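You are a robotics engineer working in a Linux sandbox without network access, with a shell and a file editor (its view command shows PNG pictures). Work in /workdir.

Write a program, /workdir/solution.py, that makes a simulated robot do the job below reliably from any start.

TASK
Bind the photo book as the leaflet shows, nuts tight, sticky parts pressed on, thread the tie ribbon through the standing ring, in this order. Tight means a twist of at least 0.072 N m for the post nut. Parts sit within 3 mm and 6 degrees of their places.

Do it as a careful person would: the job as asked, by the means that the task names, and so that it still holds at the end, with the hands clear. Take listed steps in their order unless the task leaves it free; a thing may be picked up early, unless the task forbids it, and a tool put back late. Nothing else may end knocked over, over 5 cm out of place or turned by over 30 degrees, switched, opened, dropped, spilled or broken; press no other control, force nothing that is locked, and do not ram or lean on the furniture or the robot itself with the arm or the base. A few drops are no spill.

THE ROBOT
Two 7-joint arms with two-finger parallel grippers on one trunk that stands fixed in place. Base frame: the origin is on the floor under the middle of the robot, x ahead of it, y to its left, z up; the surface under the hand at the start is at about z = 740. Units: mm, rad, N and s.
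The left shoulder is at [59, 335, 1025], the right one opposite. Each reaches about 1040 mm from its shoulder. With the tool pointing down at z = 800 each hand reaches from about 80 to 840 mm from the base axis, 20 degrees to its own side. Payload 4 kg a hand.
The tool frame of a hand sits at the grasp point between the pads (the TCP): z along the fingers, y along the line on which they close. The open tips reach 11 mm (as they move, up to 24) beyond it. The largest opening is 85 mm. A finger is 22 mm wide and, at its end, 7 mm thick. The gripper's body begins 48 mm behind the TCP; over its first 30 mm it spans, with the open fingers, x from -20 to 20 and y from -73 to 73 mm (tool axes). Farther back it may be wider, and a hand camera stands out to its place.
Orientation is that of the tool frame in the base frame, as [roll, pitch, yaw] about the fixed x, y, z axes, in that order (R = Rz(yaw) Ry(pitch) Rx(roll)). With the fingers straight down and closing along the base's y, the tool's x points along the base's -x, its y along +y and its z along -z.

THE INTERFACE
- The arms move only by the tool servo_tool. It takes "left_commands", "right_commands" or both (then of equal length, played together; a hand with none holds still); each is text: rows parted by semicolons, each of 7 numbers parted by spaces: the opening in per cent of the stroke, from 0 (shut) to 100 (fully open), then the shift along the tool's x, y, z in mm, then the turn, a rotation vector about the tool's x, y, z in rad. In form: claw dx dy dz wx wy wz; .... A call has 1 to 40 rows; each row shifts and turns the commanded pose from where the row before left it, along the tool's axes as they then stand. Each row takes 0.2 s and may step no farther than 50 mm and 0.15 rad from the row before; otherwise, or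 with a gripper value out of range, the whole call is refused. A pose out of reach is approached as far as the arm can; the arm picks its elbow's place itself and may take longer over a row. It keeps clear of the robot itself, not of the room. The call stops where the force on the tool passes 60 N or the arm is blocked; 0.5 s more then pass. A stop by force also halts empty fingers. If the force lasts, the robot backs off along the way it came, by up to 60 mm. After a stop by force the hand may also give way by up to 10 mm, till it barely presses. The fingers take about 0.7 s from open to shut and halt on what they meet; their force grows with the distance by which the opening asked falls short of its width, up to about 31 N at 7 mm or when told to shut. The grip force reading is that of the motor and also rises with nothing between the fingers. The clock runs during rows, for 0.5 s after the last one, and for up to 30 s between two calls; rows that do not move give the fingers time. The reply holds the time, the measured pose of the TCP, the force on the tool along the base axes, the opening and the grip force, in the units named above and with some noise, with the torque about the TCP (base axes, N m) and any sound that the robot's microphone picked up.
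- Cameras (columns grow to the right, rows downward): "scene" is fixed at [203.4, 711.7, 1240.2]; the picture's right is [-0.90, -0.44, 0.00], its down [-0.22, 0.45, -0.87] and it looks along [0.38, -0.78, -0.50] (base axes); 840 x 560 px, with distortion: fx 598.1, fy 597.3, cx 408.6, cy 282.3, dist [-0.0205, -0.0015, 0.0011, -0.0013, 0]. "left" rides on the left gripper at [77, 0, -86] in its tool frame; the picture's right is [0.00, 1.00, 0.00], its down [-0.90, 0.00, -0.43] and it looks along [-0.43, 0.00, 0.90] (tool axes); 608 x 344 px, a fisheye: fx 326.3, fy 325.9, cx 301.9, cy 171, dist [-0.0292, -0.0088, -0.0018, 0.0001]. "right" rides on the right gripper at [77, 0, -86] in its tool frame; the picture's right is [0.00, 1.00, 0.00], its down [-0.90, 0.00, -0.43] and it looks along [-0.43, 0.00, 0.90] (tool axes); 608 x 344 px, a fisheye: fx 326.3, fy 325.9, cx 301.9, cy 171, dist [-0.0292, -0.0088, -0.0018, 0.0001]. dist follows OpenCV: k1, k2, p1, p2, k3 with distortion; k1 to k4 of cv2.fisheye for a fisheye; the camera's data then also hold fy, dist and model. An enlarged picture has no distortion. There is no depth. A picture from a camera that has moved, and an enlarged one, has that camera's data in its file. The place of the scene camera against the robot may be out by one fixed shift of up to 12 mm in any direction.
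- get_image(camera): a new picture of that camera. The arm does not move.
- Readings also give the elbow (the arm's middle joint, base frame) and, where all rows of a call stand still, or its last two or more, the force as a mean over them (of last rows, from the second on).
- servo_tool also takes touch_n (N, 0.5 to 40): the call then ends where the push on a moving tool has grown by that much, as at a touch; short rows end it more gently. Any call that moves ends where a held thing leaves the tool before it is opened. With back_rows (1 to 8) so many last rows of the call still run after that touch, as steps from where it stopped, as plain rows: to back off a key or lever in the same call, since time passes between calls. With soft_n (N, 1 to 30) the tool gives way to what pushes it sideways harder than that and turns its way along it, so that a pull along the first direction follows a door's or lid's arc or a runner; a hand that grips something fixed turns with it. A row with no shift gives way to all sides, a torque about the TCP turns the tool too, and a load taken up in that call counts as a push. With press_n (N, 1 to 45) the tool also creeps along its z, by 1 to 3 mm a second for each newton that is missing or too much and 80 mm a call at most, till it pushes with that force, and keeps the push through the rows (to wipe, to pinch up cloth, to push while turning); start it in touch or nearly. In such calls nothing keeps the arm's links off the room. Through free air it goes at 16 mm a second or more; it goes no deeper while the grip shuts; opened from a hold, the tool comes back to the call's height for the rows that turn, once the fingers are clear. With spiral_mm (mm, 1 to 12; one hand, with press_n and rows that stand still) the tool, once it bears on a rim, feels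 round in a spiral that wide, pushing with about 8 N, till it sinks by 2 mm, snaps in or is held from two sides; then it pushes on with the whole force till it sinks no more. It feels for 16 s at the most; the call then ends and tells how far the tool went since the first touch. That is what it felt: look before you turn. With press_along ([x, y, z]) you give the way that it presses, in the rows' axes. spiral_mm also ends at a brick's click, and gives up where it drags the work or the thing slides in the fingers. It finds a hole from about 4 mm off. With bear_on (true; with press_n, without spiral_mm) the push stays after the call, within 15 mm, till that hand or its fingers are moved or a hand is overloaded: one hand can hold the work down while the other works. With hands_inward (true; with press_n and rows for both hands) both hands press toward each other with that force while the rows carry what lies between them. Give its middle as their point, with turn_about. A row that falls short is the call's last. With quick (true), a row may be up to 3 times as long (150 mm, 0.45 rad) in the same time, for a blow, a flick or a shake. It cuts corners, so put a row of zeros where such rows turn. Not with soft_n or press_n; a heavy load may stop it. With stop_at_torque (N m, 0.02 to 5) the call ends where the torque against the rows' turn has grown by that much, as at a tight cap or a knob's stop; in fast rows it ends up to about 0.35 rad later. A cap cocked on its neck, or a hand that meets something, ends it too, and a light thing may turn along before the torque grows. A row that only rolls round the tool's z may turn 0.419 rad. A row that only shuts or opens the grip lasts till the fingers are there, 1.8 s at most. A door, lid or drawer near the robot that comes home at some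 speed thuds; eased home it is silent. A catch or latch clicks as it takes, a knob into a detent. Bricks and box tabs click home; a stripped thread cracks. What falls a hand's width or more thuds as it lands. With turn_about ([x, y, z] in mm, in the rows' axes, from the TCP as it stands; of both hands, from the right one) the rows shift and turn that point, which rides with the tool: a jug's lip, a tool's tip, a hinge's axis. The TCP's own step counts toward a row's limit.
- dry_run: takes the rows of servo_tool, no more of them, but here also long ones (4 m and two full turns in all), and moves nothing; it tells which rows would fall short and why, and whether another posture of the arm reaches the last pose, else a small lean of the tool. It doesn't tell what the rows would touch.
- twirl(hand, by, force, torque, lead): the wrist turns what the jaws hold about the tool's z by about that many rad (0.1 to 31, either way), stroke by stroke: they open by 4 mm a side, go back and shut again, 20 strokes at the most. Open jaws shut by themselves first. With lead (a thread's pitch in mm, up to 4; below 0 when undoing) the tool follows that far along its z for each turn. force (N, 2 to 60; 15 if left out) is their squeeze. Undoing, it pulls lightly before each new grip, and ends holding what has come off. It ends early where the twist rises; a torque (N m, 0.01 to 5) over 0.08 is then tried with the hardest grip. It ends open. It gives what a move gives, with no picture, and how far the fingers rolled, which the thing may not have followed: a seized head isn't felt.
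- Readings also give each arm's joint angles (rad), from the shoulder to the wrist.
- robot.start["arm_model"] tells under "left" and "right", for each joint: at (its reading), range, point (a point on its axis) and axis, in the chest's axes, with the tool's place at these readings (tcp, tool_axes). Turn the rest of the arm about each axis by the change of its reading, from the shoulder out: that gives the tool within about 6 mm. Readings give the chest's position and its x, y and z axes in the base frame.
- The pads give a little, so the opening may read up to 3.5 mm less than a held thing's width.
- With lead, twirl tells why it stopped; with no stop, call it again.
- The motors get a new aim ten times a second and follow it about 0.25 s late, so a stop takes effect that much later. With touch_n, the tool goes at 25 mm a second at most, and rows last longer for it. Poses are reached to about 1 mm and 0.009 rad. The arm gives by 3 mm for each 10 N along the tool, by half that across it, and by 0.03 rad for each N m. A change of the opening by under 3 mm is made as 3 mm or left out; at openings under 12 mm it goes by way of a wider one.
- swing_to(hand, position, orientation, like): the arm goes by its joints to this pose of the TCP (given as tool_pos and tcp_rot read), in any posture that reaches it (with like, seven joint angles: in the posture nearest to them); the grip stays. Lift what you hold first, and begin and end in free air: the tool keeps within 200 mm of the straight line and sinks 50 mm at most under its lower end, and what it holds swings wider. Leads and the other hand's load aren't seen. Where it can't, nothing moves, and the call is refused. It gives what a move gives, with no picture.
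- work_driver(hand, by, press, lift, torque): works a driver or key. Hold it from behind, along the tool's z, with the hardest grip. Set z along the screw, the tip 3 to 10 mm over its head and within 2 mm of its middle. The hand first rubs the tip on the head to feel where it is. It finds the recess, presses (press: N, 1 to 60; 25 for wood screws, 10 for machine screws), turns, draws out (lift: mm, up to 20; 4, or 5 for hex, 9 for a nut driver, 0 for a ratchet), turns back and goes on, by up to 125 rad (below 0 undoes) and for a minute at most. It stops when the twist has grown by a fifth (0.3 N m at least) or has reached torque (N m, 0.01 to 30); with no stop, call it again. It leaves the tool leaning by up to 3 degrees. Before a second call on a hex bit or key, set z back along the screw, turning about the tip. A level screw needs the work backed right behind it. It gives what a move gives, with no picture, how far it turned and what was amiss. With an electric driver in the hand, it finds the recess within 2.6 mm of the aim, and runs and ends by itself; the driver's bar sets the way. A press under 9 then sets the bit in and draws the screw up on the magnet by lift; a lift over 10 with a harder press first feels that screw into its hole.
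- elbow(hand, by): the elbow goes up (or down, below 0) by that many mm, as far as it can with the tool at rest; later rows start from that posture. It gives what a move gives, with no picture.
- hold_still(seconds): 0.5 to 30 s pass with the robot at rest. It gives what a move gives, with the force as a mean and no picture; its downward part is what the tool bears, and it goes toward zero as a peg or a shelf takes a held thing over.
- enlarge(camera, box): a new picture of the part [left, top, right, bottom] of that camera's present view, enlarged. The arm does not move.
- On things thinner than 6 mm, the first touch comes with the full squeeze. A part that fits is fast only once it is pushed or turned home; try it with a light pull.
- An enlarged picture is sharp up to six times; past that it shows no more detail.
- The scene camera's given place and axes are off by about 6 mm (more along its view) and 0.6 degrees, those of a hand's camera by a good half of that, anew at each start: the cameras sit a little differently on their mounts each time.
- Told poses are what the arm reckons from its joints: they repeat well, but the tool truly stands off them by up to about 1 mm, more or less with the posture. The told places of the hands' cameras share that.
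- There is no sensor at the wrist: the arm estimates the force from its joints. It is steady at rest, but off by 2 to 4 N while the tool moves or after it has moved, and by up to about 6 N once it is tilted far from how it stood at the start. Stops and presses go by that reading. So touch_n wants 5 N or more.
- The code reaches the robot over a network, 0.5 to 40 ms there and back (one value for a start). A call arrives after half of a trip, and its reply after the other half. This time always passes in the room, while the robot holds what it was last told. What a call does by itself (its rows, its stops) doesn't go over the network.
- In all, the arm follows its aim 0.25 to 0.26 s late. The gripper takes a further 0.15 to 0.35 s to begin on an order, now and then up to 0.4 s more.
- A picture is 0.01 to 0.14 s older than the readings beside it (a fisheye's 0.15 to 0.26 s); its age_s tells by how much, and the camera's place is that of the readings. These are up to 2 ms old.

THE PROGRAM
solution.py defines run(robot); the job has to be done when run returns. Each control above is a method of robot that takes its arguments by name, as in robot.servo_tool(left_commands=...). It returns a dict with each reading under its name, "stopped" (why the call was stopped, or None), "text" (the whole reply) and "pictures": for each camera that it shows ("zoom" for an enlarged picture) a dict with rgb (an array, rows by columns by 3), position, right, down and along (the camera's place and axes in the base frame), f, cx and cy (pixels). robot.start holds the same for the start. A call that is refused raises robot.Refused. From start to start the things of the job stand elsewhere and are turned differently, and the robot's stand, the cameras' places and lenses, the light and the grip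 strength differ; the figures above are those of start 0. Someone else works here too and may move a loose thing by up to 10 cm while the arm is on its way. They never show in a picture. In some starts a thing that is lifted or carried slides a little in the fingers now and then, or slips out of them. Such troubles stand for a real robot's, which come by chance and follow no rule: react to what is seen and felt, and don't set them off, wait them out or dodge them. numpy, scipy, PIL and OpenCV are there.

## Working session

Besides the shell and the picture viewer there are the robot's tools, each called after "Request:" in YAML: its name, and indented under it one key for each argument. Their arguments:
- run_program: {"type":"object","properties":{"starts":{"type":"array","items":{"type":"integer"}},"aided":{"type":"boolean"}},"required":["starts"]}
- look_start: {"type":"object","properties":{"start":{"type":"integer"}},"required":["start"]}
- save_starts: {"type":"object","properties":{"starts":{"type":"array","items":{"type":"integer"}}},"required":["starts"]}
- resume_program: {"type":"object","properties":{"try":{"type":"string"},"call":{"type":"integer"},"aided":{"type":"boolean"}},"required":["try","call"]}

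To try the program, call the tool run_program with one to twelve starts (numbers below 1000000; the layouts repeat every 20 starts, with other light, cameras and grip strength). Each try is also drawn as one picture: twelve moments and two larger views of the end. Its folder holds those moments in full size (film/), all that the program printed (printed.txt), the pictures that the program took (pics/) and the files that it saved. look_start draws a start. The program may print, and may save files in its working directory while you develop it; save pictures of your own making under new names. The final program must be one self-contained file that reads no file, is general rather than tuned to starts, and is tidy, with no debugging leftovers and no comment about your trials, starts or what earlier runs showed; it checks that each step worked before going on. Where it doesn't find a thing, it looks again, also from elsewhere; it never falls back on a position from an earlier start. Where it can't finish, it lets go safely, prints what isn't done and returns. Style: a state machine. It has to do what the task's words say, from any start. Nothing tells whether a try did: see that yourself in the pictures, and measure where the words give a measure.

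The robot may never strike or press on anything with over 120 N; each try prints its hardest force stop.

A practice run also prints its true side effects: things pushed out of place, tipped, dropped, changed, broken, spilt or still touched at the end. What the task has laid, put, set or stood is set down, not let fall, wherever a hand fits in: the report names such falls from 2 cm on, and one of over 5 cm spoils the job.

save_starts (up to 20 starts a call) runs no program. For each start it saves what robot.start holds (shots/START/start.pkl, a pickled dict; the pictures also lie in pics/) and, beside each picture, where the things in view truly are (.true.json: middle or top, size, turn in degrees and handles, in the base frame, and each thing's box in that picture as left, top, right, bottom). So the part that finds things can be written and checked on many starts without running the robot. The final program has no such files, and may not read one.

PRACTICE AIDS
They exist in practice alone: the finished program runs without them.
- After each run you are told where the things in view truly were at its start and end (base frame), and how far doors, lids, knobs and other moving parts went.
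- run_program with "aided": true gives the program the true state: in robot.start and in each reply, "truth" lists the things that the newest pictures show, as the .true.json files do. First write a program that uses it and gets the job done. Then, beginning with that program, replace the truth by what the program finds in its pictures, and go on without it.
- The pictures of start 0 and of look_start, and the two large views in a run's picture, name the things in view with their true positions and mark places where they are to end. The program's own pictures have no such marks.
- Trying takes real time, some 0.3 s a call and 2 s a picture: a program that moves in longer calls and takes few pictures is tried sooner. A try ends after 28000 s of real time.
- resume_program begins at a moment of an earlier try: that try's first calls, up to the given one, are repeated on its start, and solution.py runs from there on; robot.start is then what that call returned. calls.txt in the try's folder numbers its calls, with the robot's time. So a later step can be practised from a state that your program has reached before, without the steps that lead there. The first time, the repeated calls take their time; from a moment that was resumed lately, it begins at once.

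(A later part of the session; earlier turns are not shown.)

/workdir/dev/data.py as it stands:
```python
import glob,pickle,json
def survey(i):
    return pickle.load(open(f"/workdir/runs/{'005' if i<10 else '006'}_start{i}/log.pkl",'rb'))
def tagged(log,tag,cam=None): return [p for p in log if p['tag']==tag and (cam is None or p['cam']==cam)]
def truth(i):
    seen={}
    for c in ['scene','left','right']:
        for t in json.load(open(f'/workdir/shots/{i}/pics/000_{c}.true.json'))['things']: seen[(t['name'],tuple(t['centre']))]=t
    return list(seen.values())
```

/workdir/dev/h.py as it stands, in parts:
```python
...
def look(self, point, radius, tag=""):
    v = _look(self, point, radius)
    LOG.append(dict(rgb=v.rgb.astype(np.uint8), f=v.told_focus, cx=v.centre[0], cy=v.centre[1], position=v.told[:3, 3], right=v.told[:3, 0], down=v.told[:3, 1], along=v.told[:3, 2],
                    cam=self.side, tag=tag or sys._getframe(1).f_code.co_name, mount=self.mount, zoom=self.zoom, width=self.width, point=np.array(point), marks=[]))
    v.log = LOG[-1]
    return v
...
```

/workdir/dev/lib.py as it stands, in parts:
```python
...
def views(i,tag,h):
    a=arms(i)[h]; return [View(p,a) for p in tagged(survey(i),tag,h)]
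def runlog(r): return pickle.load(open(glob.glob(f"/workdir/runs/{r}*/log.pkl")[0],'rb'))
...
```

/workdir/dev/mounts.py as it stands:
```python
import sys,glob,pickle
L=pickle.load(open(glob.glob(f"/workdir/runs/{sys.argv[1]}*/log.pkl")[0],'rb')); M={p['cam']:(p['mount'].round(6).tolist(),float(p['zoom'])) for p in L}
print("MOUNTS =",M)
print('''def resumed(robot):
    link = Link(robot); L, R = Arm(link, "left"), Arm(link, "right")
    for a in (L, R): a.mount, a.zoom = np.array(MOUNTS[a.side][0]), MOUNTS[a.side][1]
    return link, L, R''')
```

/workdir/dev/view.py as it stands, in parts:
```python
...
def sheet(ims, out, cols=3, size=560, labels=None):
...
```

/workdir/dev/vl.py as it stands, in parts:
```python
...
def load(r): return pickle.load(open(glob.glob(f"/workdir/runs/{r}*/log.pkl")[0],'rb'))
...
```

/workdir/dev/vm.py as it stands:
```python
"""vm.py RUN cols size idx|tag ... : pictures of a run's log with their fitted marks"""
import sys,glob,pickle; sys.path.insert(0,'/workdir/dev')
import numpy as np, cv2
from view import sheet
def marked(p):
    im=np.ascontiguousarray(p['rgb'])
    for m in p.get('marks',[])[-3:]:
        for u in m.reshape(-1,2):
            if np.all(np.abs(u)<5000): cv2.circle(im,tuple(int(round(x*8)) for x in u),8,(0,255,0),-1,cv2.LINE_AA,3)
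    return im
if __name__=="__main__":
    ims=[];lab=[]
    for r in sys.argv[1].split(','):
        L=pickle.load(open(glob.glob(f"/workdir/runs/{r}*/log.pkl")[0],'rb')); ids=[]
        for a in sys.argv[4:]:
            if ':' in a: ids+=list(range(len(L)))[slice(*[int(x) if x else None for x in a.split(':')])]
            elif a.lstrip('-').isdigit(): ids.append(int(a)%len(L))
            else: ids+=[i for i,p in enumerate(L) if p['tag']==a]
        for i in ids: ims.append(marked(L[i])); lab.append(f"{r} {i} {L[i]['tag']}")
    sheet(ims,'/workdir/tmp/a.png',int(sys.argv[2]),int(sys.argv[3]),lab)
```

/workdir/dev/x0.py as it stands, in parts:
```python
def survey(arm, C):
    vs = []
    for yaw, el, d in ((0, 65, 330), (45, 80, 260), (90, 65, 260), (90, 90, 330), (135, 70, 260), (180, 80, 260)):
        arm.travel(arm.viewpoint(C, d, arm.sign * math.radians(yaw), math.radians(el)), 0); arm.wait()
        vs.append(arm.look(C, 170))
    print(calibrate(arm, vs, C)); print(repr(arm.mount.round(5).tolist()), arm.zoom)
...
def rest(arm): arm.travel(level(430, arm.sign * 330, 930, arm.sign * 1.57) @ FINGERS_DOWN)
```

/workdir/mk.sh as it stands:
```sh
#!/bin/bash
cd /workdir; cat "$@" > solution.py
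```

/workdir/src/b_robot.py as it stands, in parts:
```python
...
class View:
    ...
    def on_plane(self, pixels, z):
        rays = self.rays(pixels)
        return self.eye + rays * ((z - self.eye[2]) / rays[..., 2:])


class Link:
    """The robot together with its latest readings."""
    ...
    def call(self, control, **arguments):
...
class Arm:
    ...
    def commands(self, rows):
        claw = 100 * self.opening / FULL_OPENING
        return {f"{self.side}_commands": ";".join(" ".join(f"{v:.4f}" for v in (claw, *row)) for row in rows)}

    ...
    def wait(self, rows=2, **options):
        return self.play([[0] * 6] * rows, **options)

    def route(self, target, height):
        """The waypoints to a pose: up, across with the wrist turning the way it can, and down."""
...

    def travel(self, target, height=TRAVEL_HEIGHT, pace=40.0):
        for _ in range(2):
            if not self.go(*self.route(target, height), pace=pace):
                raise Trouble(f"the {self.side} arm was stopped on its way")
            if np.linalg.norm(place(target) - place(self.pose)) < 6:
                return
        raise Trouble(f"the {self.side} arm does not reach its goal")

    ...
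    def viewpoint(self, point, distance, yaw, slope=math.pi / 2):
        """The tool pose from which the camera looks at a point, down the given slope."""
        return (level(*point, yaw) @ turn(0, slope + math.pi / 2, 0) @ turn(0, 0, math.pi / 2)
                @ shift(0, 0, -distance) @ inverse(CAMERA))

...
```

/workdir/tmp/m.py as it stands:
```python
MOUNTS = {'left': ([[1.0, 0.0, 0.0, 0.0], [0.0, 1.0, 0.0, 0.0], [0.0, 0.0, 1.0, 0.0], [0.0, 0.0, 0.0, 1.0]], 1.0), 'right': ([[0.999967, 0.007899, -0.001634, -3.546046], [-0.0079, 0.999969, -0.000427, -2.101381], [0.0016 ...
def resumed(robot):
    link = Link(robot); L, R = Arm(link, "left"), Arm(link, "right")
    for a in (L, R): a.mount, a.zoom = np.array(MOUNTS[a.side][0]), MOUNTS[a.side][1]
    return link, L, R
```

View /workdir/runs/017_start5/film.png

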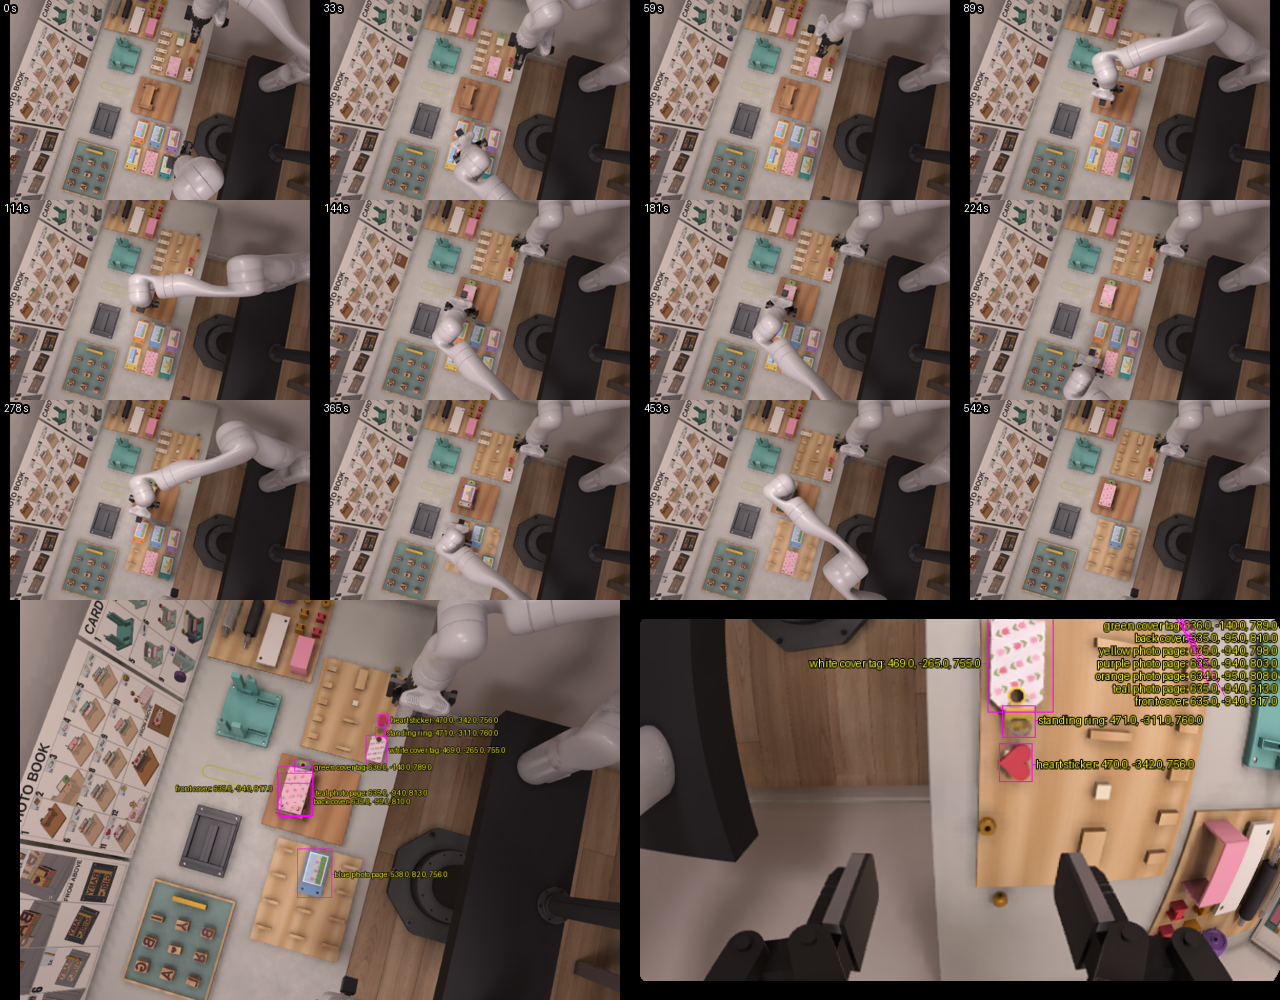

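```bash
cd /workdir; python dev/vm.py 017 3 600 -3 -2 -1
```

```text
(no output)
```

View /workdir/tmp/a.png

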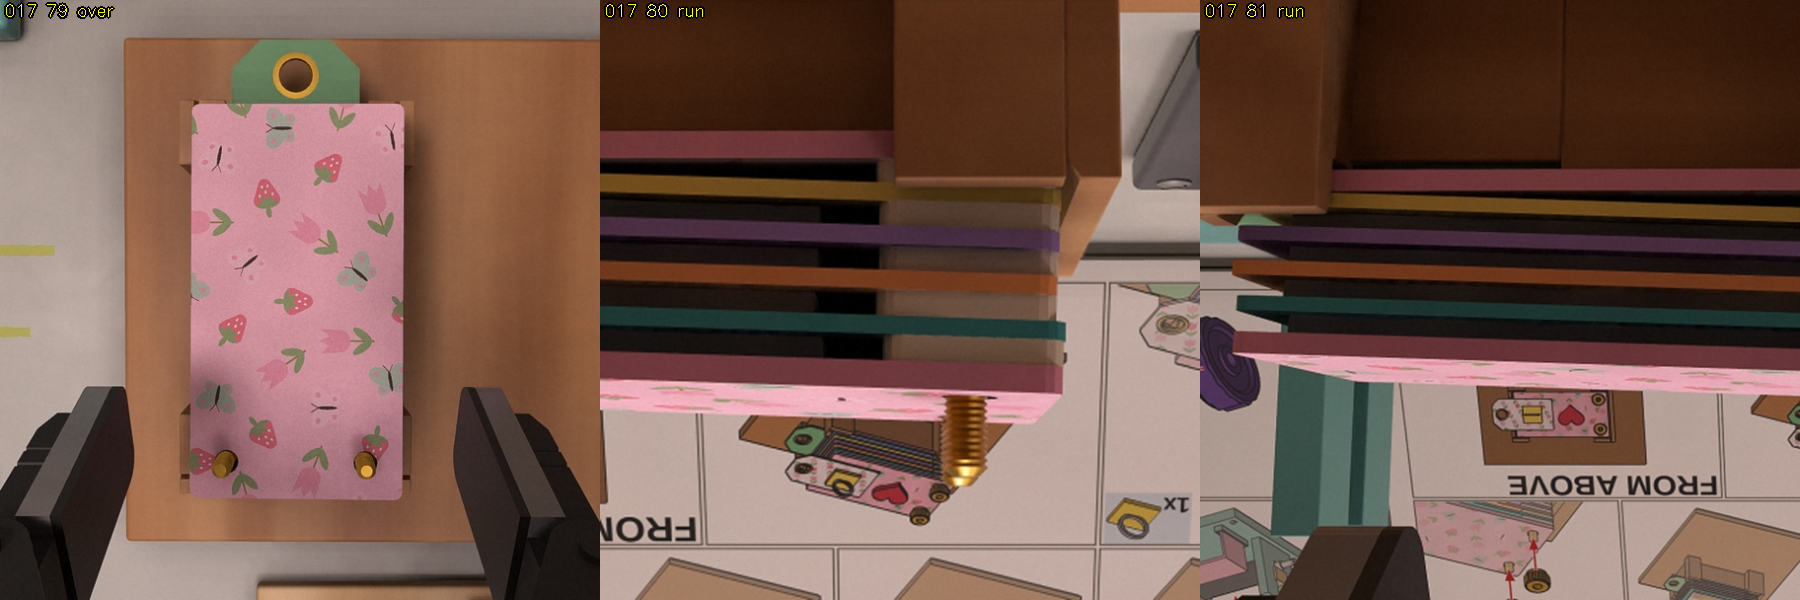

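```bash
cd /workdir
cat > tmp/t.py <<'E'
exec(open('/workdir/dev/lib.py').read())
L=survey(0)
for i,p in enumerate(L): print(i,p['tag'],p['cam'],p['rgb'].shape,p['position'].round() if hasattr(p['position'],'round') else p['position'],round(p['f']))
L=runlog('008')
for i,p in enumerate(L): print(i,p['tag'],p['cam'],p['rgb'].shape,np.round(p['position']),round(p['f']))
for i in range(20): print(i,[(t['name'],t['centre'],t.get('size')) for t in truth(i) if 'nut' in t['name']])
E
python tmp/t.py
```

```text
0 scene scene (560, 840, 3) [ 203.  712. 1240.] 598
1 wide left (344, 608, 3) [ 393.  260. 1136.] 326
2 widez left (608, 608, 3) [ 393.  260. 1137.] 256
3 wide right (344, 608, 3) [ 394. -260. 1136.] 326
4 widez right (608, 608, 3) [ 394. -260. 1136.] 256
5 leaflet left (608, 608, 3) [ 469.   19. 1087.] 497
6 ribbon left (608, 608, 3) [ 469.   19. 1087.] 787
7 leaf4 left (608, 608, 3) [ 469.   19. 1087.] 1275
8 leaf4 left (608, 608, 3) [ 469.   19. 1087.] 1040
9 leaf4 left (608, 608, 3) [ 469.   19. 1087.] 1345
10 leaf4 left (608, 608, 3) [ 469.   19. 1087.] 1127
11 cal left (608, 608, 3) [ 304.  215. 1055.] 560
12 cal left (608, 608, 3) [ 412.  183. 1012.] 400
13 cal left (608, 608, 3) [444. 106. 992.] 400
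14 cal left (608, 608, 3) [ 443.  215. 1086.] 560
15 cal left (608, 608, 3) [ 505.  152. 1000.] 400
16 cal left (608, 608, 3) [ 489.  215. 1012.] 402
17 jig left (608, 608, 3) [ 522.  -53. 1025.] 620
18 cal right (608, 608, 3) [ 294. -297. 1056.] 563
19 cal right (608, 608, 3) [ 402. -264. 1012.] 400
20 cal right (608, 608, 3) [ 434. -187.  993.] 402
21 cal right (608, 608, 3) [ 432. -297. 1086.] 562
22 quad right (608, 608, 3) [ 432. -297. 1086.] 964
23 quad right (608, 608, 3) [ 432. -297. 1086.] 986
24 quad right (608, 608, 3) [ 432. -297. 1086.] 960
25 quad right (608, 608, 3) [ 432. -297. 1086.] 983
26 cal right (608, 608, 3) [ 496. -235. 1001.] 400
27 cal right (608, 608, 3) [ 477. -296. 1012.] 399
28 jig right (608, 608, 3) [ 522.  -27. 1026.] 621
0 wide left (344, 608, 3) [653. -61. 976.] 326
1 leaf left (608, 608, 3) [653. -61. 976.] 2268
2 leaf left (608, 608, 3) [653. -61. 976.] 2268
3 leaf left (608, 608, 3) [653. -61. 976.] 2268
4 leaf left (608, 608, 3) [653. -61. 976.] 1947
5 leaf left (608, 608, 3) [653. -61. 976.] 1693
6 rib left (608, 608, 3) [548. -40. 928.] 2268
7 jig left (608, 608, 3) [364. -46. 891.] 768
8 jig left (608, 608, 3) [ 482. -135.  952.] 772
9 jig left (608, 608, 3) [562. -92. 973.] 771
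10 jig left (608, 608, 3) [535. -46. 979.] 766
11 jig left (608, 608, 3) [436.  -9. 952.] 772
12 small right (608, 608, 3) [ 322. -274.  882.] 2268
13 small right (608, 608, 3) [ 467. -179.  924.] 2268
14 small right (608, 608, 3) [ 284. -264.  882.] 2268
15 small right (608, 608, 3) [ 409. -196.  917.] 2268
0 []
1 []
2 []
3 []
4 []
5 []
6 []
7 []
8 [('post nut', [521.0, -337.0, 748.0], [15.0, 14.0, 11.0])]
9 []
10 []
11 []
12 []
13 []
14 []
15 []
16 []
17 []
18 []
19 []
```

```bash
cd /workdir; cat > tmp/t.py <<'E'
exec(open('/workdir/dev/lib.py').read())
ims=[];lab=[]
for i in range(0,12):
    v=views(i,'cal','right')[3]; T={t['name']:t for t in truth(i)}
    im=np.clip(v.rgb,0,255).astype(np.uint8); ims.append(im); lab.append(str(i))
sheet(ims,'/workdir/tmp/a.png',4,500,lab)
L=runlog('008'); sheet([p['rgb'] for p in L[12:16]],'/workdir/tmp/b.png',4,450)
E
python tmp/t.py
```

```text
(no output)
```

View /workdir/tmp/a.png

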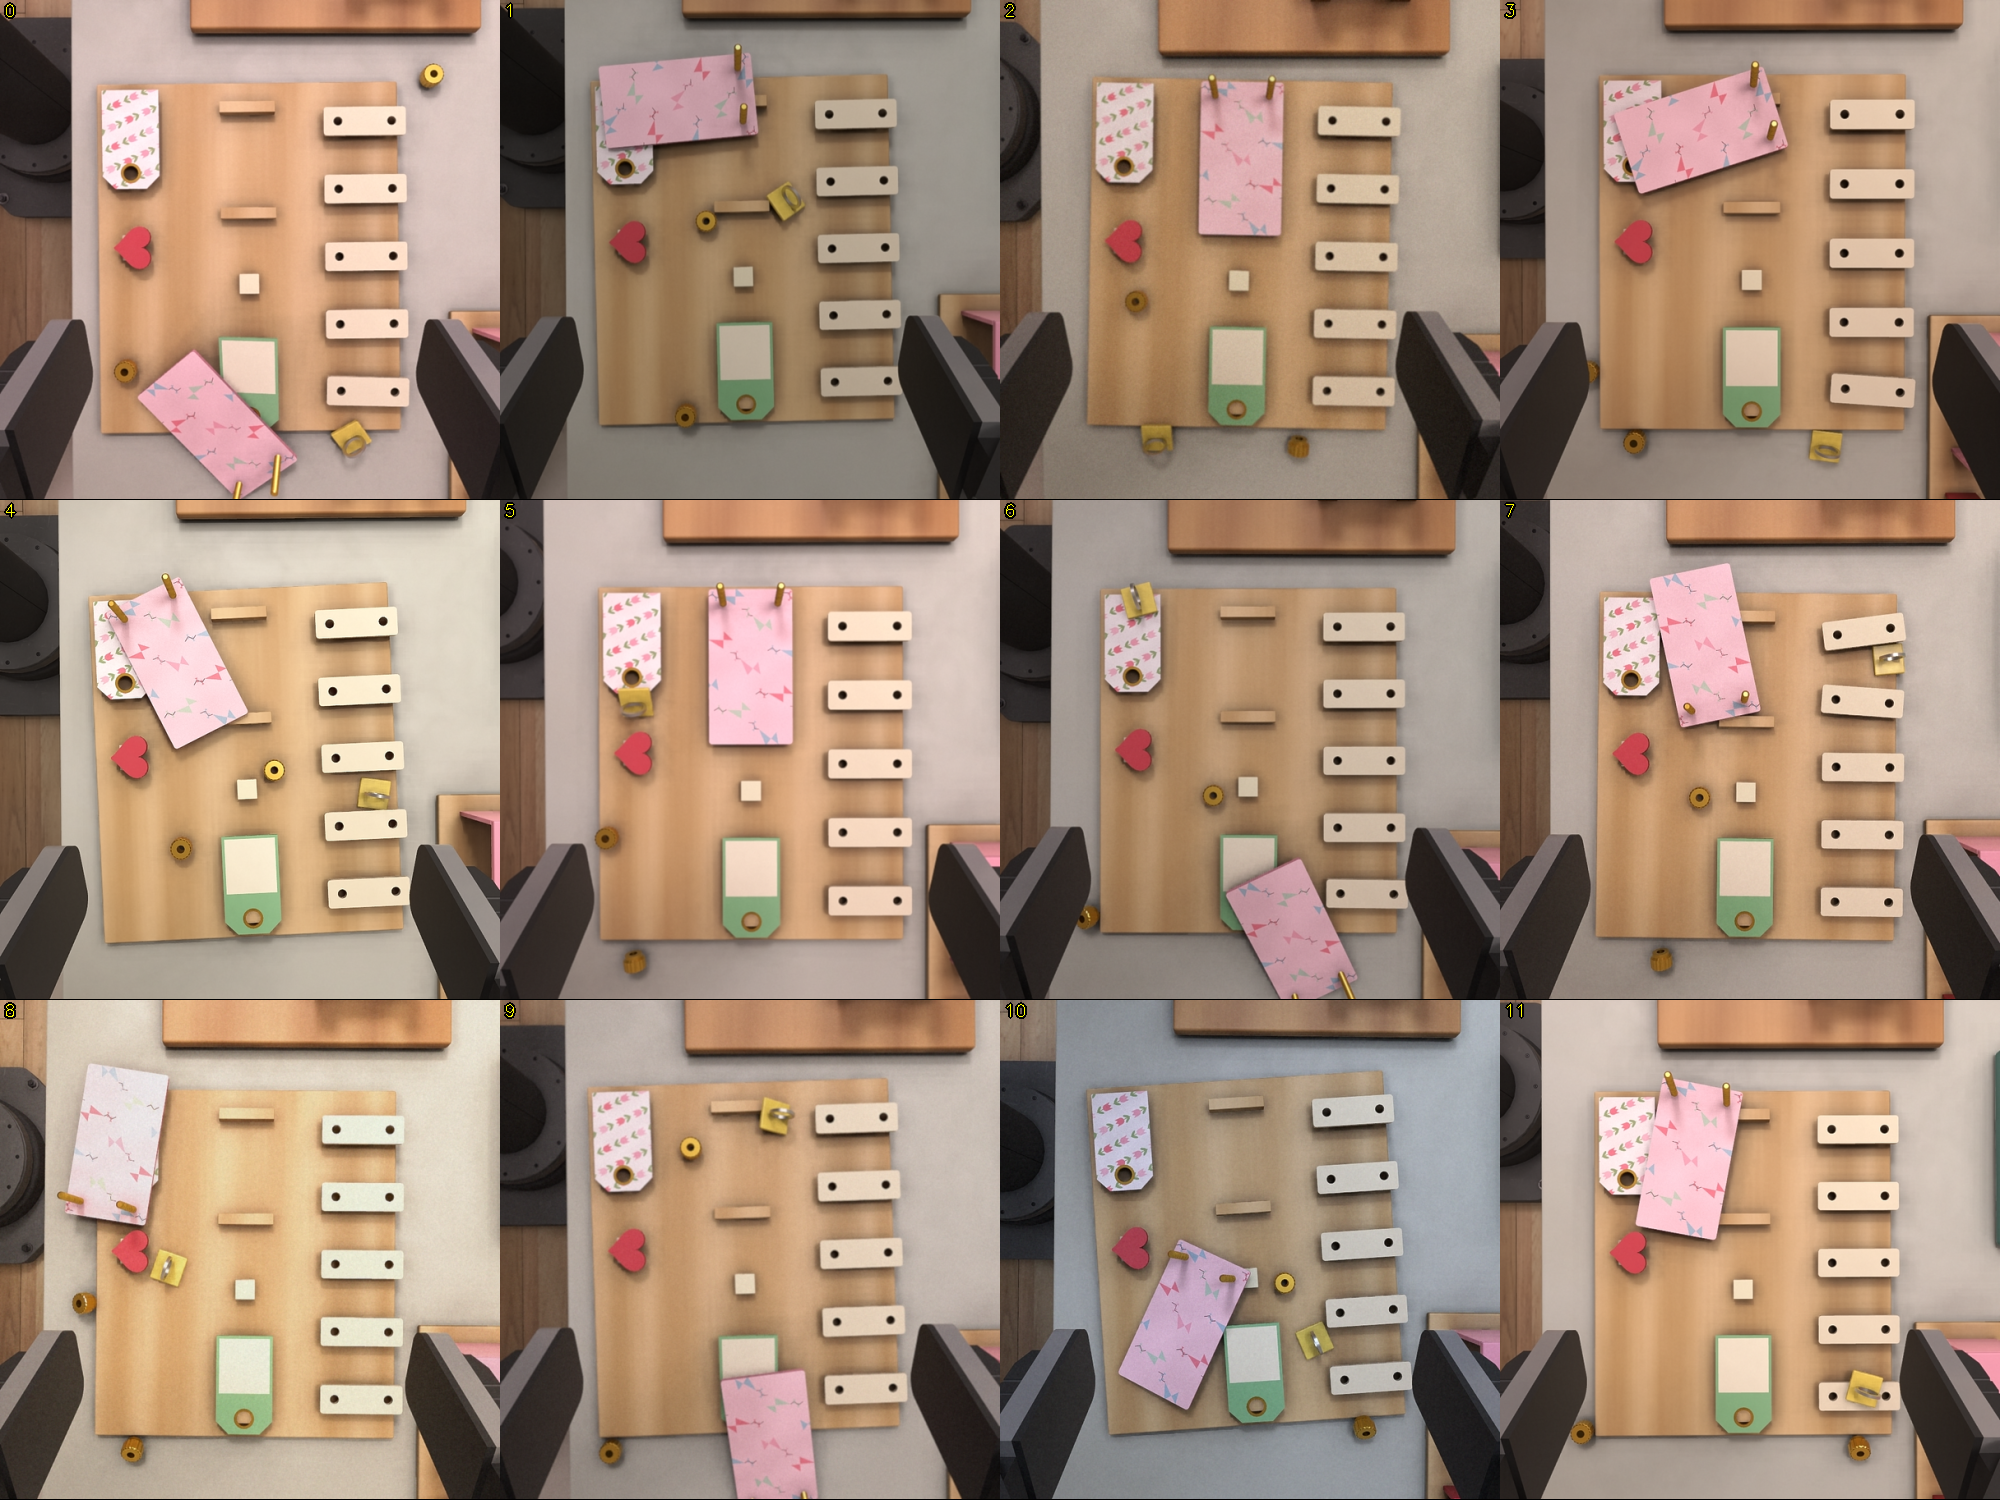

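View /workdir/tmp/b.png

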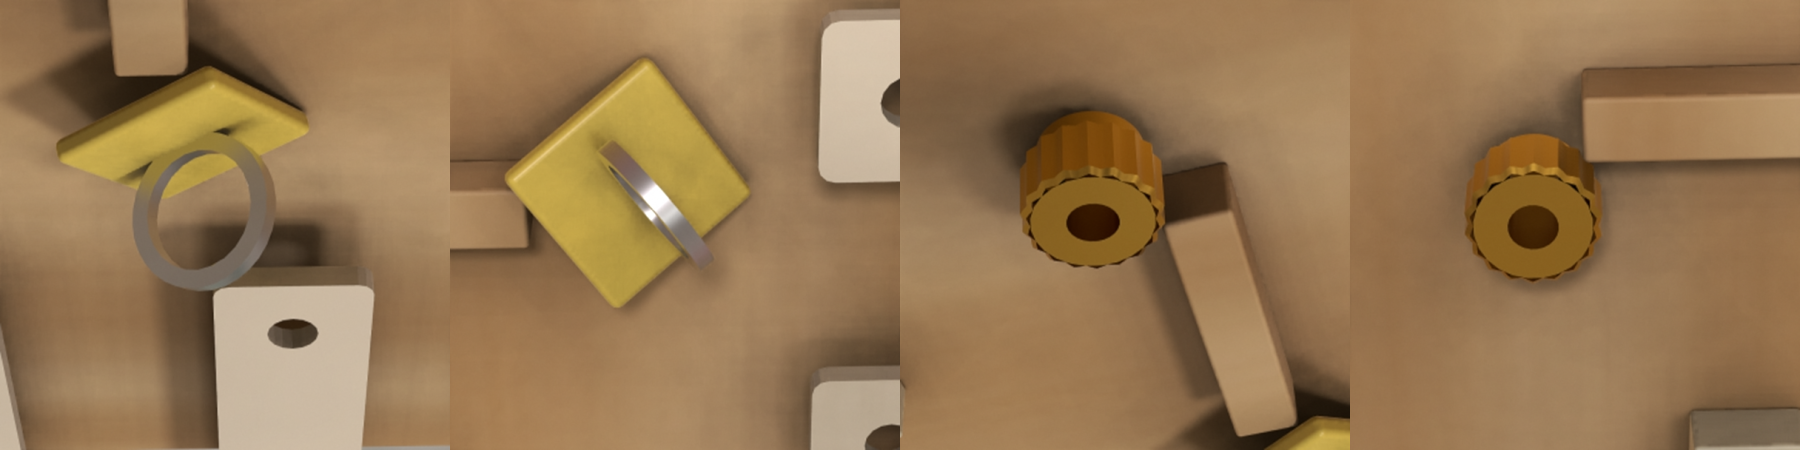

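```bash
cd /workdir; tail -3 runs/017_start5/calls.txt | cut -c1-200; cat > tmp/t.py <<'E'
exec(open('/workdir/dev/lib.py').read())
v=views(5,'cal','right')[3]
for u in [(107,338),(635-500,962-500)]: print(v.on_plane(np.array([u])*608/500,752))
E
python tmp/t.py; python dev/mounts.py 017 > tmp/m.py; cat > dev/x2.py <<'E'
@dev
def run(robot):
    link, L, R = resumed(robot)
    for P in (NUT1, NUT2):
        P = np.array(P, float)
        for yaw, sl in ((-90, 88), (0, 30), (-90, 35), (-180, 45)):
            R.travel(R.viewpoint(P, 190, math.radians(yaw), math.radians(sl)), 880); R.wait(); R.look(P, 20)
    rest(R)
E
```

```text
415 538.3 s enlarge
416 538.3 s enlarge
417 542.2 s servo_tool
[[ 451.01 -402.74  752.  ]]
[[ 471.59 -490.58  752.  ]]
```

```bash
cd /workdir; sed -i 's/(NUT1, NUT2)/((451,-402.7,752),(472,-492,748),(471,-311,760))/' dev/x2.py; ./mk.sh src/*.py dev/h.py tmp/m.py <(sed '/^@dev/,$d' dev/x0.py) dev/x2.py
```

```text
(no output)
```

Request:
resume_program:
  try: "017_start5"
  call: 417

```text
start 5: the program ran to its end; ended at 550 s after 5 calls; force stops 0; side effects: none; picture: runs/018_start5/film.png
truly, at the start (base frame, mm): green cover tag middle [552.0, -437.0, 755.0], turned -90.0 degrees; back cover middle [552.0, -282.0, 773.0], turned -90.0 degrees; blue photo page middle [540.0, 82.0, 756.0], turned -92.0 degrees; spacer strip middle [635.0, -254.0, 755.0], turned -90.0 degrees; yellow photo page middle [622.0, 213.0, 756.0], turned -89.0 degrees; spacer strip middle [635.0, -302.0, 755.0], turned -90.0 degrees; purple photo page middle [457.0, 82.0, 756.0], turned -88.0 degrees; spacer strip middle [635.0, -350.0, 755.0], turned -90.0 degrees; orange photo page middle [623.0, 83.0, 756.0], turned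 -91.0 degrees; spacer strip middle [635.0, -398.0, 755.0], turned -90.0 degrees; teal photo page middle [456.0, 212.0, 756.0], turned -89.0 degrees; spacer strip middle [635.0, -446.0, 755.0], turned -90.0 degrees; front cover middle [539.0, 212.0, 755.0], turned -90.0 degrees; white cover tag middle [469.0, -265.0, 755.0], turned -90.0 degrees; heart sticker middle [470.0, -342.0, 756.0], turned -90.0 degrees; standing ring middle [471.0, -311.0, 760.0], turned 2.0 degrees
truly, at the end (base frame, mm): green cover tag middle [636.0, -140.0, 789.0], turned -90.0 degrees; back cover middle [635.0, -95.0, 810.0], turned -90.0 degrees; blue photo page middle [538.0, 82.0, 756.0], turned -89.0 degrees; spacer strip middle [635.0, -51.0, 795.0], turned -90.0 degrees; yellow photo page middle [635.0, -94.0, 798.0], turned -90.0 degrees; spacer strip middle [635.0, -50.0, 800.0], turned -89.0 degrees; purple photo page middle [635.0, -94.0, 803.0], turned -89.0 degrees; spacer strip middle [636.0, -50.0, 805.0], turned -89.0 degrees; orange photo page middle [634.0, -95.0, 808.0], turned -90.0 degrees; spacer strip middle [635.0, -50.0, 810.0], turned -89.0 degrees; teal photo page middle [635.0, -94.0, 813.0], turned -91.0 degrees; spacer strip middle [635.0, -50.0, 815.0], turned -90.0 degrees; front cover middle [635.0, -94.0, 817.0], turned -90.0 degrees; white cover tag middle [469.0, -265.0, 755.0], turned -90.0 degrees; heart sticker middle [470.0, -342.0, 756.0], turned -90.0 degrees; standing ring middle [471.0, -311.0, 760.0], turned 1.0 degrees
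```

```bash
cd /workdir; cat runs/018_start5/out.txt; python dev/vm.py 018 4 450 0:
```

```text
Traceback (most recent call last):
  File "solution.py", line 590, in run
    try: f(robot)
         ~^^^^^^^
  File "solution.py", line 661, in run
    R.travel(R.viewpoint(P, 190, math.radians(yaw), math.radians(sl)), 880); R.wait(); R.look(P, 20)
    ~~~~~~~~^^^^^^^^^^^^^^^^^^^^^^^^^^^^^^^^^^^^^^^^^^^^^^^^^^^^^^^^^^^^^^^
  File "solution.py", line 270, in travel
    raise Trouble(f"the {self.side} arm does not reach its goal")
<run_path>.Trouble: the right arm does not reach its goal
```

```bash
cd /workdir; python - <<'E'
import re
s=open('src/b_robot.py').read()
s=s.replace('''    def travel(self, target,''','''    def can_follow(self, *targets):
        """Whether the arm could move through these poses. Nothing moves."""
        rows = self.rows(targets, 150.0, 0.5)
        return "every row is in reach" in self.link.call("dry_run", **self.commands(rows))["text"]

    def travel(self, target,''')
open('src/b_robot.py','w').write(s)
E
cat > dev/x2.py <<'E'
@dev
def run(robot):
    link, L, R = resumed(robot)
    for P in ((451,-402.7,752),(472,-492,748),(471,-311,760)):
        P = np.array(P, float)
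        for yaw, sl in ((-90, 88), (0, 55), (-90, 40), (-180, 40)):
            g = R.viewpoint(P, 190, math.radians(yaw), math.radians(sl))
            ok = R.can_follow(*R.route(g, 880)); print(P, yaw, sl, ok)
            if ok: R.travel(g, 880); R.wait(); R.look(P, 20)
    rest(R)
E
cat > mr.sh <<'E'
#!/bin/bash
cd /workdir; ./mk.sh src/*.py dev/h.py tmp/m.py <(sed '/^@dev/,$d' dev/x0.py) "$@"
E
chmod +x mr.sh; ./mr.sh dev/x2.py
```

```text
(no output)
```

Request:
resume_program:
  try: "017_start5"
  call: 417

```text
start 5: the program ran to its end; ended at 564 s after 18 calls; force stops 0; side effects: none; picture: runs/019_start5/film.png
truly, at the start (base frame, mm): green cover tag middle [552.0, -437.0, 755.0], turned -90.0 degrees; back cover middle [552.0, -282.0, 773.0], turned -90.0 degrees; blue photo page middle [540.0, 82.0, 756.0], turned -92.0 degrees; spacer strip middle [635.0, -254.0, 755.0], turned -90.0 degrees; yellow photo page middle [622.0, 213.0, 756.0], turned -89.0 degrees; spacer strip middle [635.0, -302.0, 755.0], turned -90.0 degrees; purple photo page middle [457.0, 82.0, 756.0], turned -88.0 degrees; spacer strip middle [635.0, -350.0, 755.0], turned -90.0 degrees; orange photo page middle [623.0, 83.0, 756.0], turned -91.0 degrees; spacer strip middle [635.0, -398.0, 755.0], turned -90.0 degrees; teal photo page middle [456.0, 212.0, 756.0], turned -89.0 degrees; spacer strip middle [635.0, -446.0, 755.0], turned -90.0 degrees; front cover middle [539.0, 212.0, 755.0], turned -90.0 degrees; white cover tag middle [469.0, -265.0, 755.0], turned -90.0 degrees; heart sticker middle [470.0, -342.0, 756.0], turned -90.0 degrees; standing ring middle [471.0, -311.0, 760.0], turned 2.0 degrees
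truly, at the end (base frame, mm): green cover tag middle [636.0, -140.0, 789.0], turned -90.0 degrees; back cover middle [635.0, -95.0, 810.0], turned -90.0 degrees; blue photo page middle [538.0, 82.0, 756.0], turned -89.0 degrees; yellow photo page middle [635.0, -94.0, 798.0], turned -90.0 degrees; spacer strip middle [635.0, -50.0, 800.0], turned -89.0 degrees; purple photo page middle [635.0, -94.0, 803.0], turned -89.0 degrees; spacer strip middle [636.0, -50.0, 805.0], turned -89.0 degrees; orange photo page middle [634.0, -95.0, 808.0], turned -90.0 degrees; spacer strip middle [635.0, -50.0, 810.0], turned -89.0 degrees; teal photo page middle [635.0, -94.0, 813.0], turned -91.0 degrees; spacer strip middle [635.0, -50.0, 815.0], turned -90.0 degrees; front cover middle [635.0, -94.0, 817.0], turned -90.0 degrees; white cover tag middle [469.0, -265.0, 755.0], turned -90.0 degrees; heart sticker middle [470.0, -342.0, 756.0], turned -90.0 degrees; standing ring middle [471.0, -311.0, 760.0], turned 1.0 degrees; post nut middle [450.0, -402.0, 751.0], turned -64.0 degrees
```

```bash
cd /workdir; cat runs/019_start5/out.txt; python dev/vm.py 019 4 450 0:
```

```text
[ 451.  -402.7  752. ] -90 88 True
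[ 451.  -402.7  752. ] 0 55 True
[ 451.  -402.7  752. ] -90 40 True
[ 451.  -402.7  752. ] -180 40 True
[ 472. -492.  748.] -90 88 True
Traceback (most recent call last):
  File "solution.py", line 595, in run
    try: f(robot)
         ~^^^^^^^
  File "solution.py", line 668, in run
    if ok: R.travel(g, 880); R.wait(); R.look(P, 20)
           ~~~~~~~~^^^^^^^^
  File "solution.py", line 272, in travel
    raise Trouble(f"the {self.side} arm was stopped on its way")
<run_path>.Trouble: the right arm was stopped on its way
```

View /workdir/tmp/a.png

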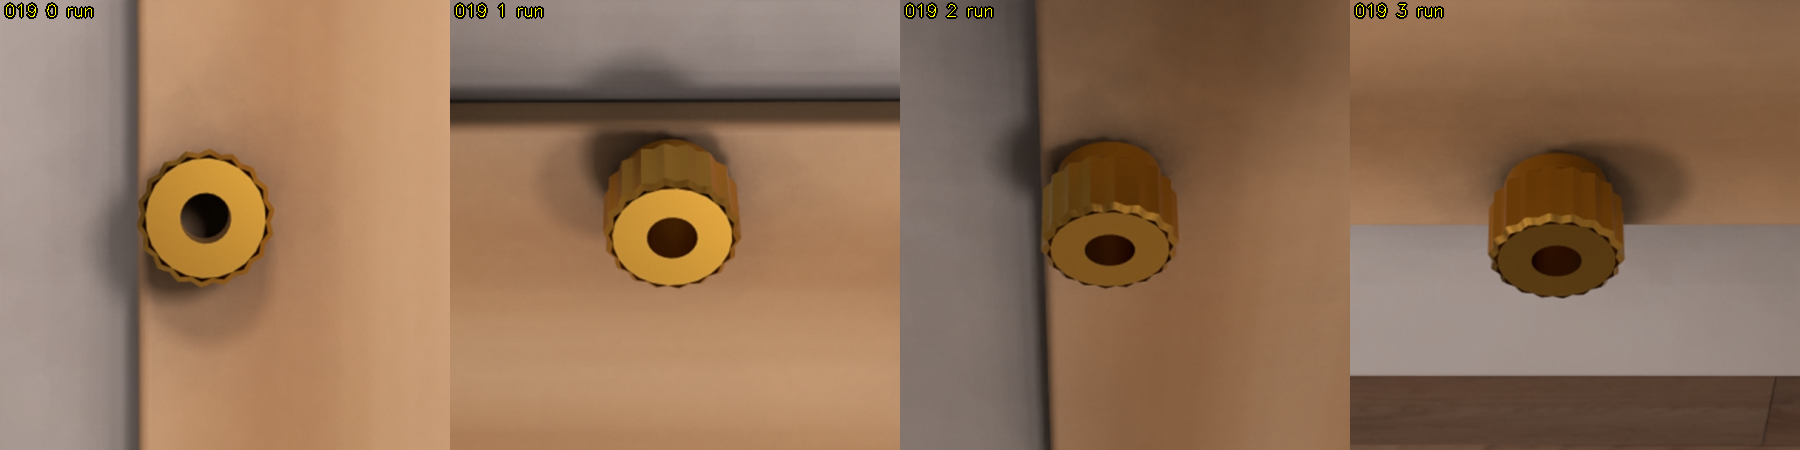

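```bash
cd /workdir; tail -5 runs/019_start5/calls.txt; cat runs/019_start5/printed.txt | tail; ls runs/019_start5 runs/019_start5/film; python - <<'E'
import sys; sys.path.insert(0,'dev')
from view import sheet; import cv2,glob
f=sorted(glob.glob('runs/019_start5/film/*.png')); print(f); sheet([cv2.imread(x)[:,:,::-1] for x in f[-5:-1]],'tmp/a.png',2,700)
E
```

```text
431 559.4 s servo_tool
432 560.4 s servo_tool
433 560.4 s enlarge
434 560.4 s dry_run
435 564.3 s servo_tool
runs/019_start5:
calls.txt
film
film.png
log.pkl
out.txt
pics
printed.txt
solution.py

runs/019_start5/film:
00_538s.png
01_538s.png
02_538s.png
03_538s.png
04_538s.png
05_538s.png
06_564s.png
07_564s.png
08_564s.png
09_564s.png
10_564s.png
11_564s.png
['runs/019_start5/film/00_538s.png', 'runs/019_start5/film/01_538s.png', 'runs/019_start5/film/02_538s.png', 'runs/019_start5/film/03_538s.png', 'runs/019_start5/film/04_538s.png', 'runs/019_start5/film/05_538s.png', 'runs/019_start5/film/06_564s.png', 'runs/019_start5/film/07_564s.png', 'runs/019_start5/film/08_564s.png', 'runs/019_start5/film/09_564s.png', 'runs/019_start5/film/10_564s.png', 'runs/019_start5/film/11_564s.png']
```

View /workdir/tmp/a.png

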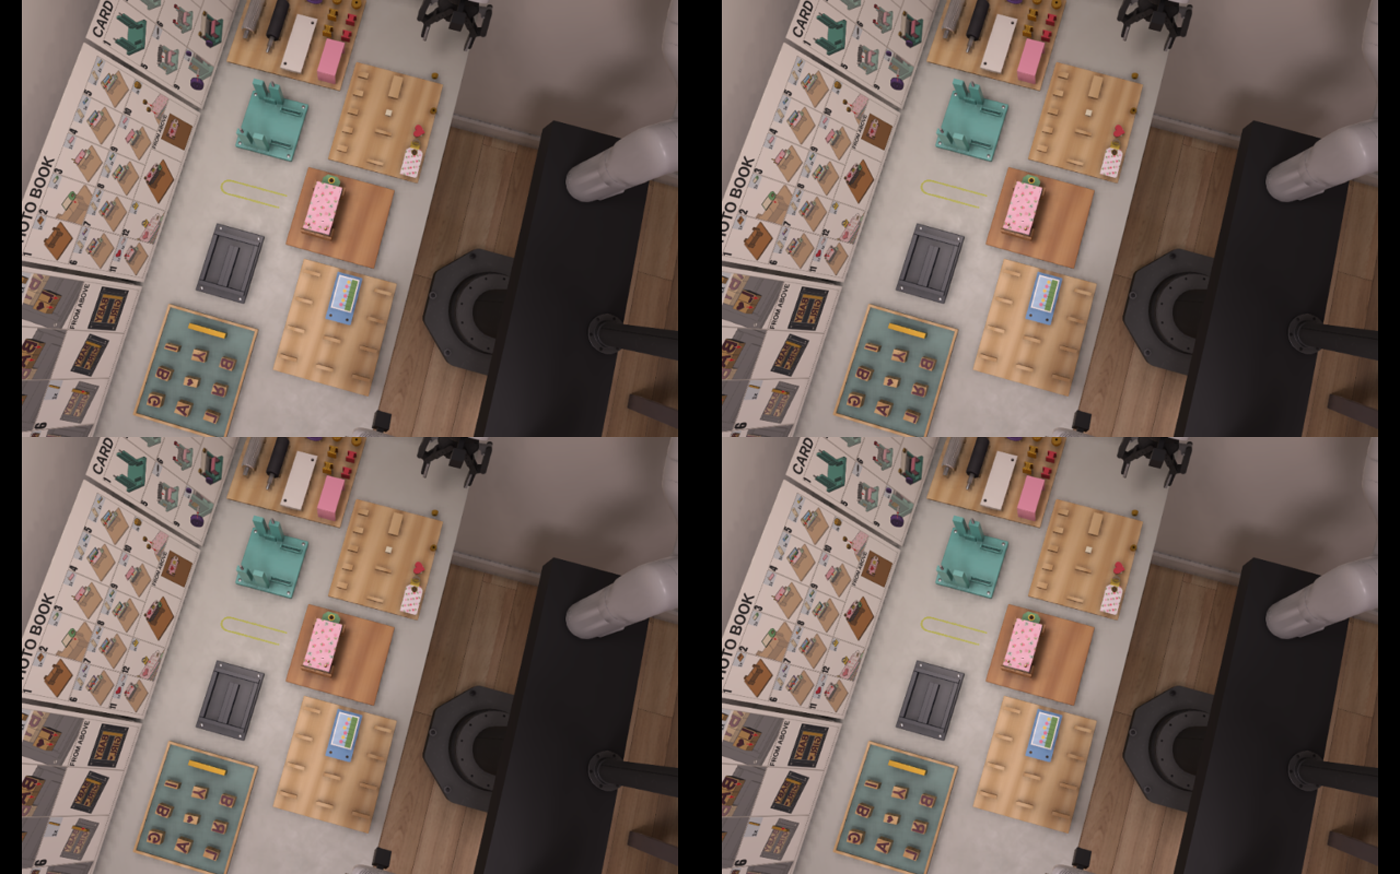

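```bash
cd /workdir; cat >> dev/h.py <<'E'
_call = Link.call
def call(self, control, **k):
    r = _call(self, control, **k)
    if r.get("stopped"):
        side = "left" if "left_commands" in k or k.get("hand") == "left" else "right"
        print("   STOP", control, r["stopped"][:150], r.get(side + "_tool_pos"), r.get(side + "_force"), r.get(side + "_joint angles"))
    for l in r.get("text", "").split("\n"):
        if "sound" in l or "heard" in l or "microphone" in l: print("   SOUND", l[:200])
    return r
Link.call = call
E
sed -i 's/print(P, yaw, sl, ok)/print(P, yaw, sl, ok, R.reading("joint angles"), R.reading("elbow"))/' dev/x2.py; ./mr.sh dev/x2.py; python - <<'E'
import pickle
s=pickle.load(open('shots/5/start.pkl','rb')); print(s['arm_model']['right']); print(s['text'])
E
```

```text
{'at': [0.6531, 0.50405, 1.15139, 1.49487, -0.46094, 1.43937, -2.62969], 'range': [[-3.05433, 3.05433], [-2.19911, 2.19911], [-3.05433, 3.05433], [0.03491, 2.53073], [-3.05433, 3.05433], [-2.04204, 2.04204], [-3.05433, 3.05433]], 'point': [[60.0, -330.0, -128.4], [63.3, -334.3, 0.0], [147.8, -277.6, 184.2], [231.0, -210.7, 365.6], [413.8, -306.6, 335.8], [505.5, -357.8, 322.0], [505.8, -357.8, 154.6]], 'axis': [[0.0, 0.0, 1.0], [-0.6077, 0.7942, 0.0], [-0.3836, -0.2935, -0.8756], [0.3876, 0.8094, -0.4411], [-0.8649, 0.4849, 0.1297], [0.489, 0.8723, 0.0], [-0.0013, 0.0007, 1.0]], 'slides': [False, False, False, False, False, False, False], 'tcp': [505.9, -357.9, 12.5], 'tool_axes': [[-1.0, -0.0009, -0.0013], [-0.0009, 1.0, -0.0007], [0.0013, -0.0007, -1.0]]}
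time_s: 0.0
left_tool_pos: [438.9, 137.1, 1057.8]
left_tcp_rot: [-3.14, 0.0, -3.14]
left_force: [0.0, 0.0, 0.0]
left_torque: [0.0, 0.0, 0.0]
left_gripper_width: 85.1
left_gripper_force: 0.1
left_joint angles: [0.094, 0.326, -0.524, 1.473, 0.162, 1.384, 2.517]
left_elbow: [192.2, 324.0, 1424.1]
right_tool_pos: [506.3, -357.7, 1037.3]
right_tcp_rot: [3.142, 0.001, -3.14]
right_force: [0.0, 0.0, 0.0]
right_torque: [0.0, 0.0, 0.0]
right_gripper_width: 85.1
right_gripper_force: 0.0
right_joint angles: [0.653, 0.504, 1.152, 1.494, -0.461, 1.44, -2.63]
right_elbow: [231.0, -211.3, 1390.0]
chest position: [-0.2, 0.1, 1024.8]
chest axes: [[1.0, 0.0004, 0.0], [-0.0004, 1.0, 0.0], [0.0, 0.0, 1.0]]
```

Request:
resume_program:
  try: "017_start5"
  call: 417

```text
start 5: the program ran to its end; ended at 564 s after 18 calls; force stops 0; side effects: none; picture: runs/020_start5/film.png
truly, at the start (base frame, mm): green cover tag middle [552.0, -437.0, 755.0], turned -90.0 degrees; back cover middle [552.0, -282.0, 773.0], turned -90.0 degrees; blue photo page middle [540.0, 82.0, 756.0], turned -92.0 degrees; spacer strip middle [635.0, -254.0, 755.0], turned -90.0 degrees; yellow photo page middle [622.0, 213.0, 756.0], turned -89.0 degrees; spacer strip middle [635.0, -302.0, 755.0], turned -90.0 degrees; purple photo page middle [457.0, 82.0, 756.0], turned -88.0 degrees; spacer strip middle [635.0, -350.0, 755.0], turned -90.0 degrees; orange photo page middle [623.0, 83.0, 756.0], turned -91.0 degrees; spacer strip middle [635.0, -398.0, 755.0], turned -90.0 degrees; teal photo page middle [456.0, 212.0, 756.0], turned -89.0 degrees; spacer strip middle [635.0, -446.0, 755.0], turned -90.0 degrees; front cover middle [539.0, 212.0, 755.0], turned -90.0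 degrees; white cover tag middle [469.0, -265.0, 755.0], turned -90.0 degrees; heart sticker middle [470.0, -342.0, 756.0], turned -90.0 degrees; standing ring middle [471.0, -311.0, 760.0], turned 2.0 degrees
truly, at the end (base frame, mm): green cover tag middle [636.0, -140.0, 789.0], turned -90.0 degrees; back cover middle [635.0, -95.0, 810.0], turned -90.0 degrees; blue photo page middle [538.0, 82.0, 756.0], turned -89.0 degrees; yellow photo page middle [635.0, -94.0, 798.0], turned -90.0 degrees; spacer strip middle [635.0, -50.0, 800.0], turned -89.0 degrees; purple photo page middle [635.0, -94.0, 803.0], turned -89.0 degrees; spacer strip middle [636.0, -50.0, 805.0], turned -89.0 degrees; orange photo page middle [634.0, -95.0, 808.0], turned -90.0 degrees; spacer strip middle [635.0, -50.0, 810.0], turned -89.0 degrees; teal photo page middle [635.0, -94.0, 813.0], turned -91.0 degrees; spacer strip middle [635.0, -50.0, 815.0], turned -90.0 degrees; front cover middle [635.0, -94.0, 817.0], turned -90.0 degrees; white cover tag middle [469.0, -265.0, 755.0], turned -90.0 degrees; heart sticker middle [470.0, -342.0, 756.0], turned -90.0 degrees; standing ring middle [471.0, -311.0, 760.0], turned 1.0 degrees; post nut middle [450.0, -402.0, 751.0], turned -64.0 degrees
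```

```bash
cd /workdir; cat runs/020_start5/out.txt
```

```text
[ 451.  -402.7  752. ] -90 88 True [-0.435, 0.339, -0.559, 1.918, 0.22, 0.946, 1.34] [180.9, -392.9, 1423.1]
[ 451.  -402.7  752. ] 0 55 True [-0.913, 0.744, -0.599, 1.798, 0.023, 0.869, 1.967] [226.9, -557.1, 1337.0]
[ 451.  -402.7  752. ] -90 40 True [-0.791, 0.543, -0.766, 2.173, 0.77, 0.51, 2.597] [205.0, -487.0, 1387.0]
[ 451.  -402.7  752. ] -180 40 True [0.058, 0.609, -0.251, 1.977, 0.766, 0.86, 0.7] [299.0, -321.9, 1371.1]
[ 472. -492.  748.] -90 88 True [-0.141, 0.85, -0.016, 1.382, 0.066, 1.333, 0.105] [372.1, -380.1, 1301.8]
   STOP servo_tool stopped in row 17 (right hand): the arm was blocked (forearm on something outside); the commanded pose is now the measured one [475.3, -518.5, 872.8] [-1.3, -0.4, -0.7] [-0.997, 0.787, -0.613, 1.517, 0.07, 1.14, 2.042]
Traceback (most recent call last):
  File "solution.py", line 595, in run
    try: f(robot)
         ~^^^^^^^
  File "solution.py", line 678, in run
    if ok: R.travel(g, 880); R.wait(); R.look(P, 20)
           ~~~~~~~~^^^^^^^^
  File "solution.py", line 272, in travel
    raise Trouble(f"the {self.side} arm was stopped on its way")
<run_path>.Trouble: the right arm was stopped on its way
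```

```bash
cd /workdir; cat > tmp/t.py <<'E'
exec(open('/workdir/dev/lib.py').read())
ims=[tagged(survey(i),'scene')[0]['rgb'] for i in range(20)]
sheet(ims,'/workdir/tmp/a.png',5,400,list(range(20)))
E
python tmp/t.py
```

```text
(no output)
```

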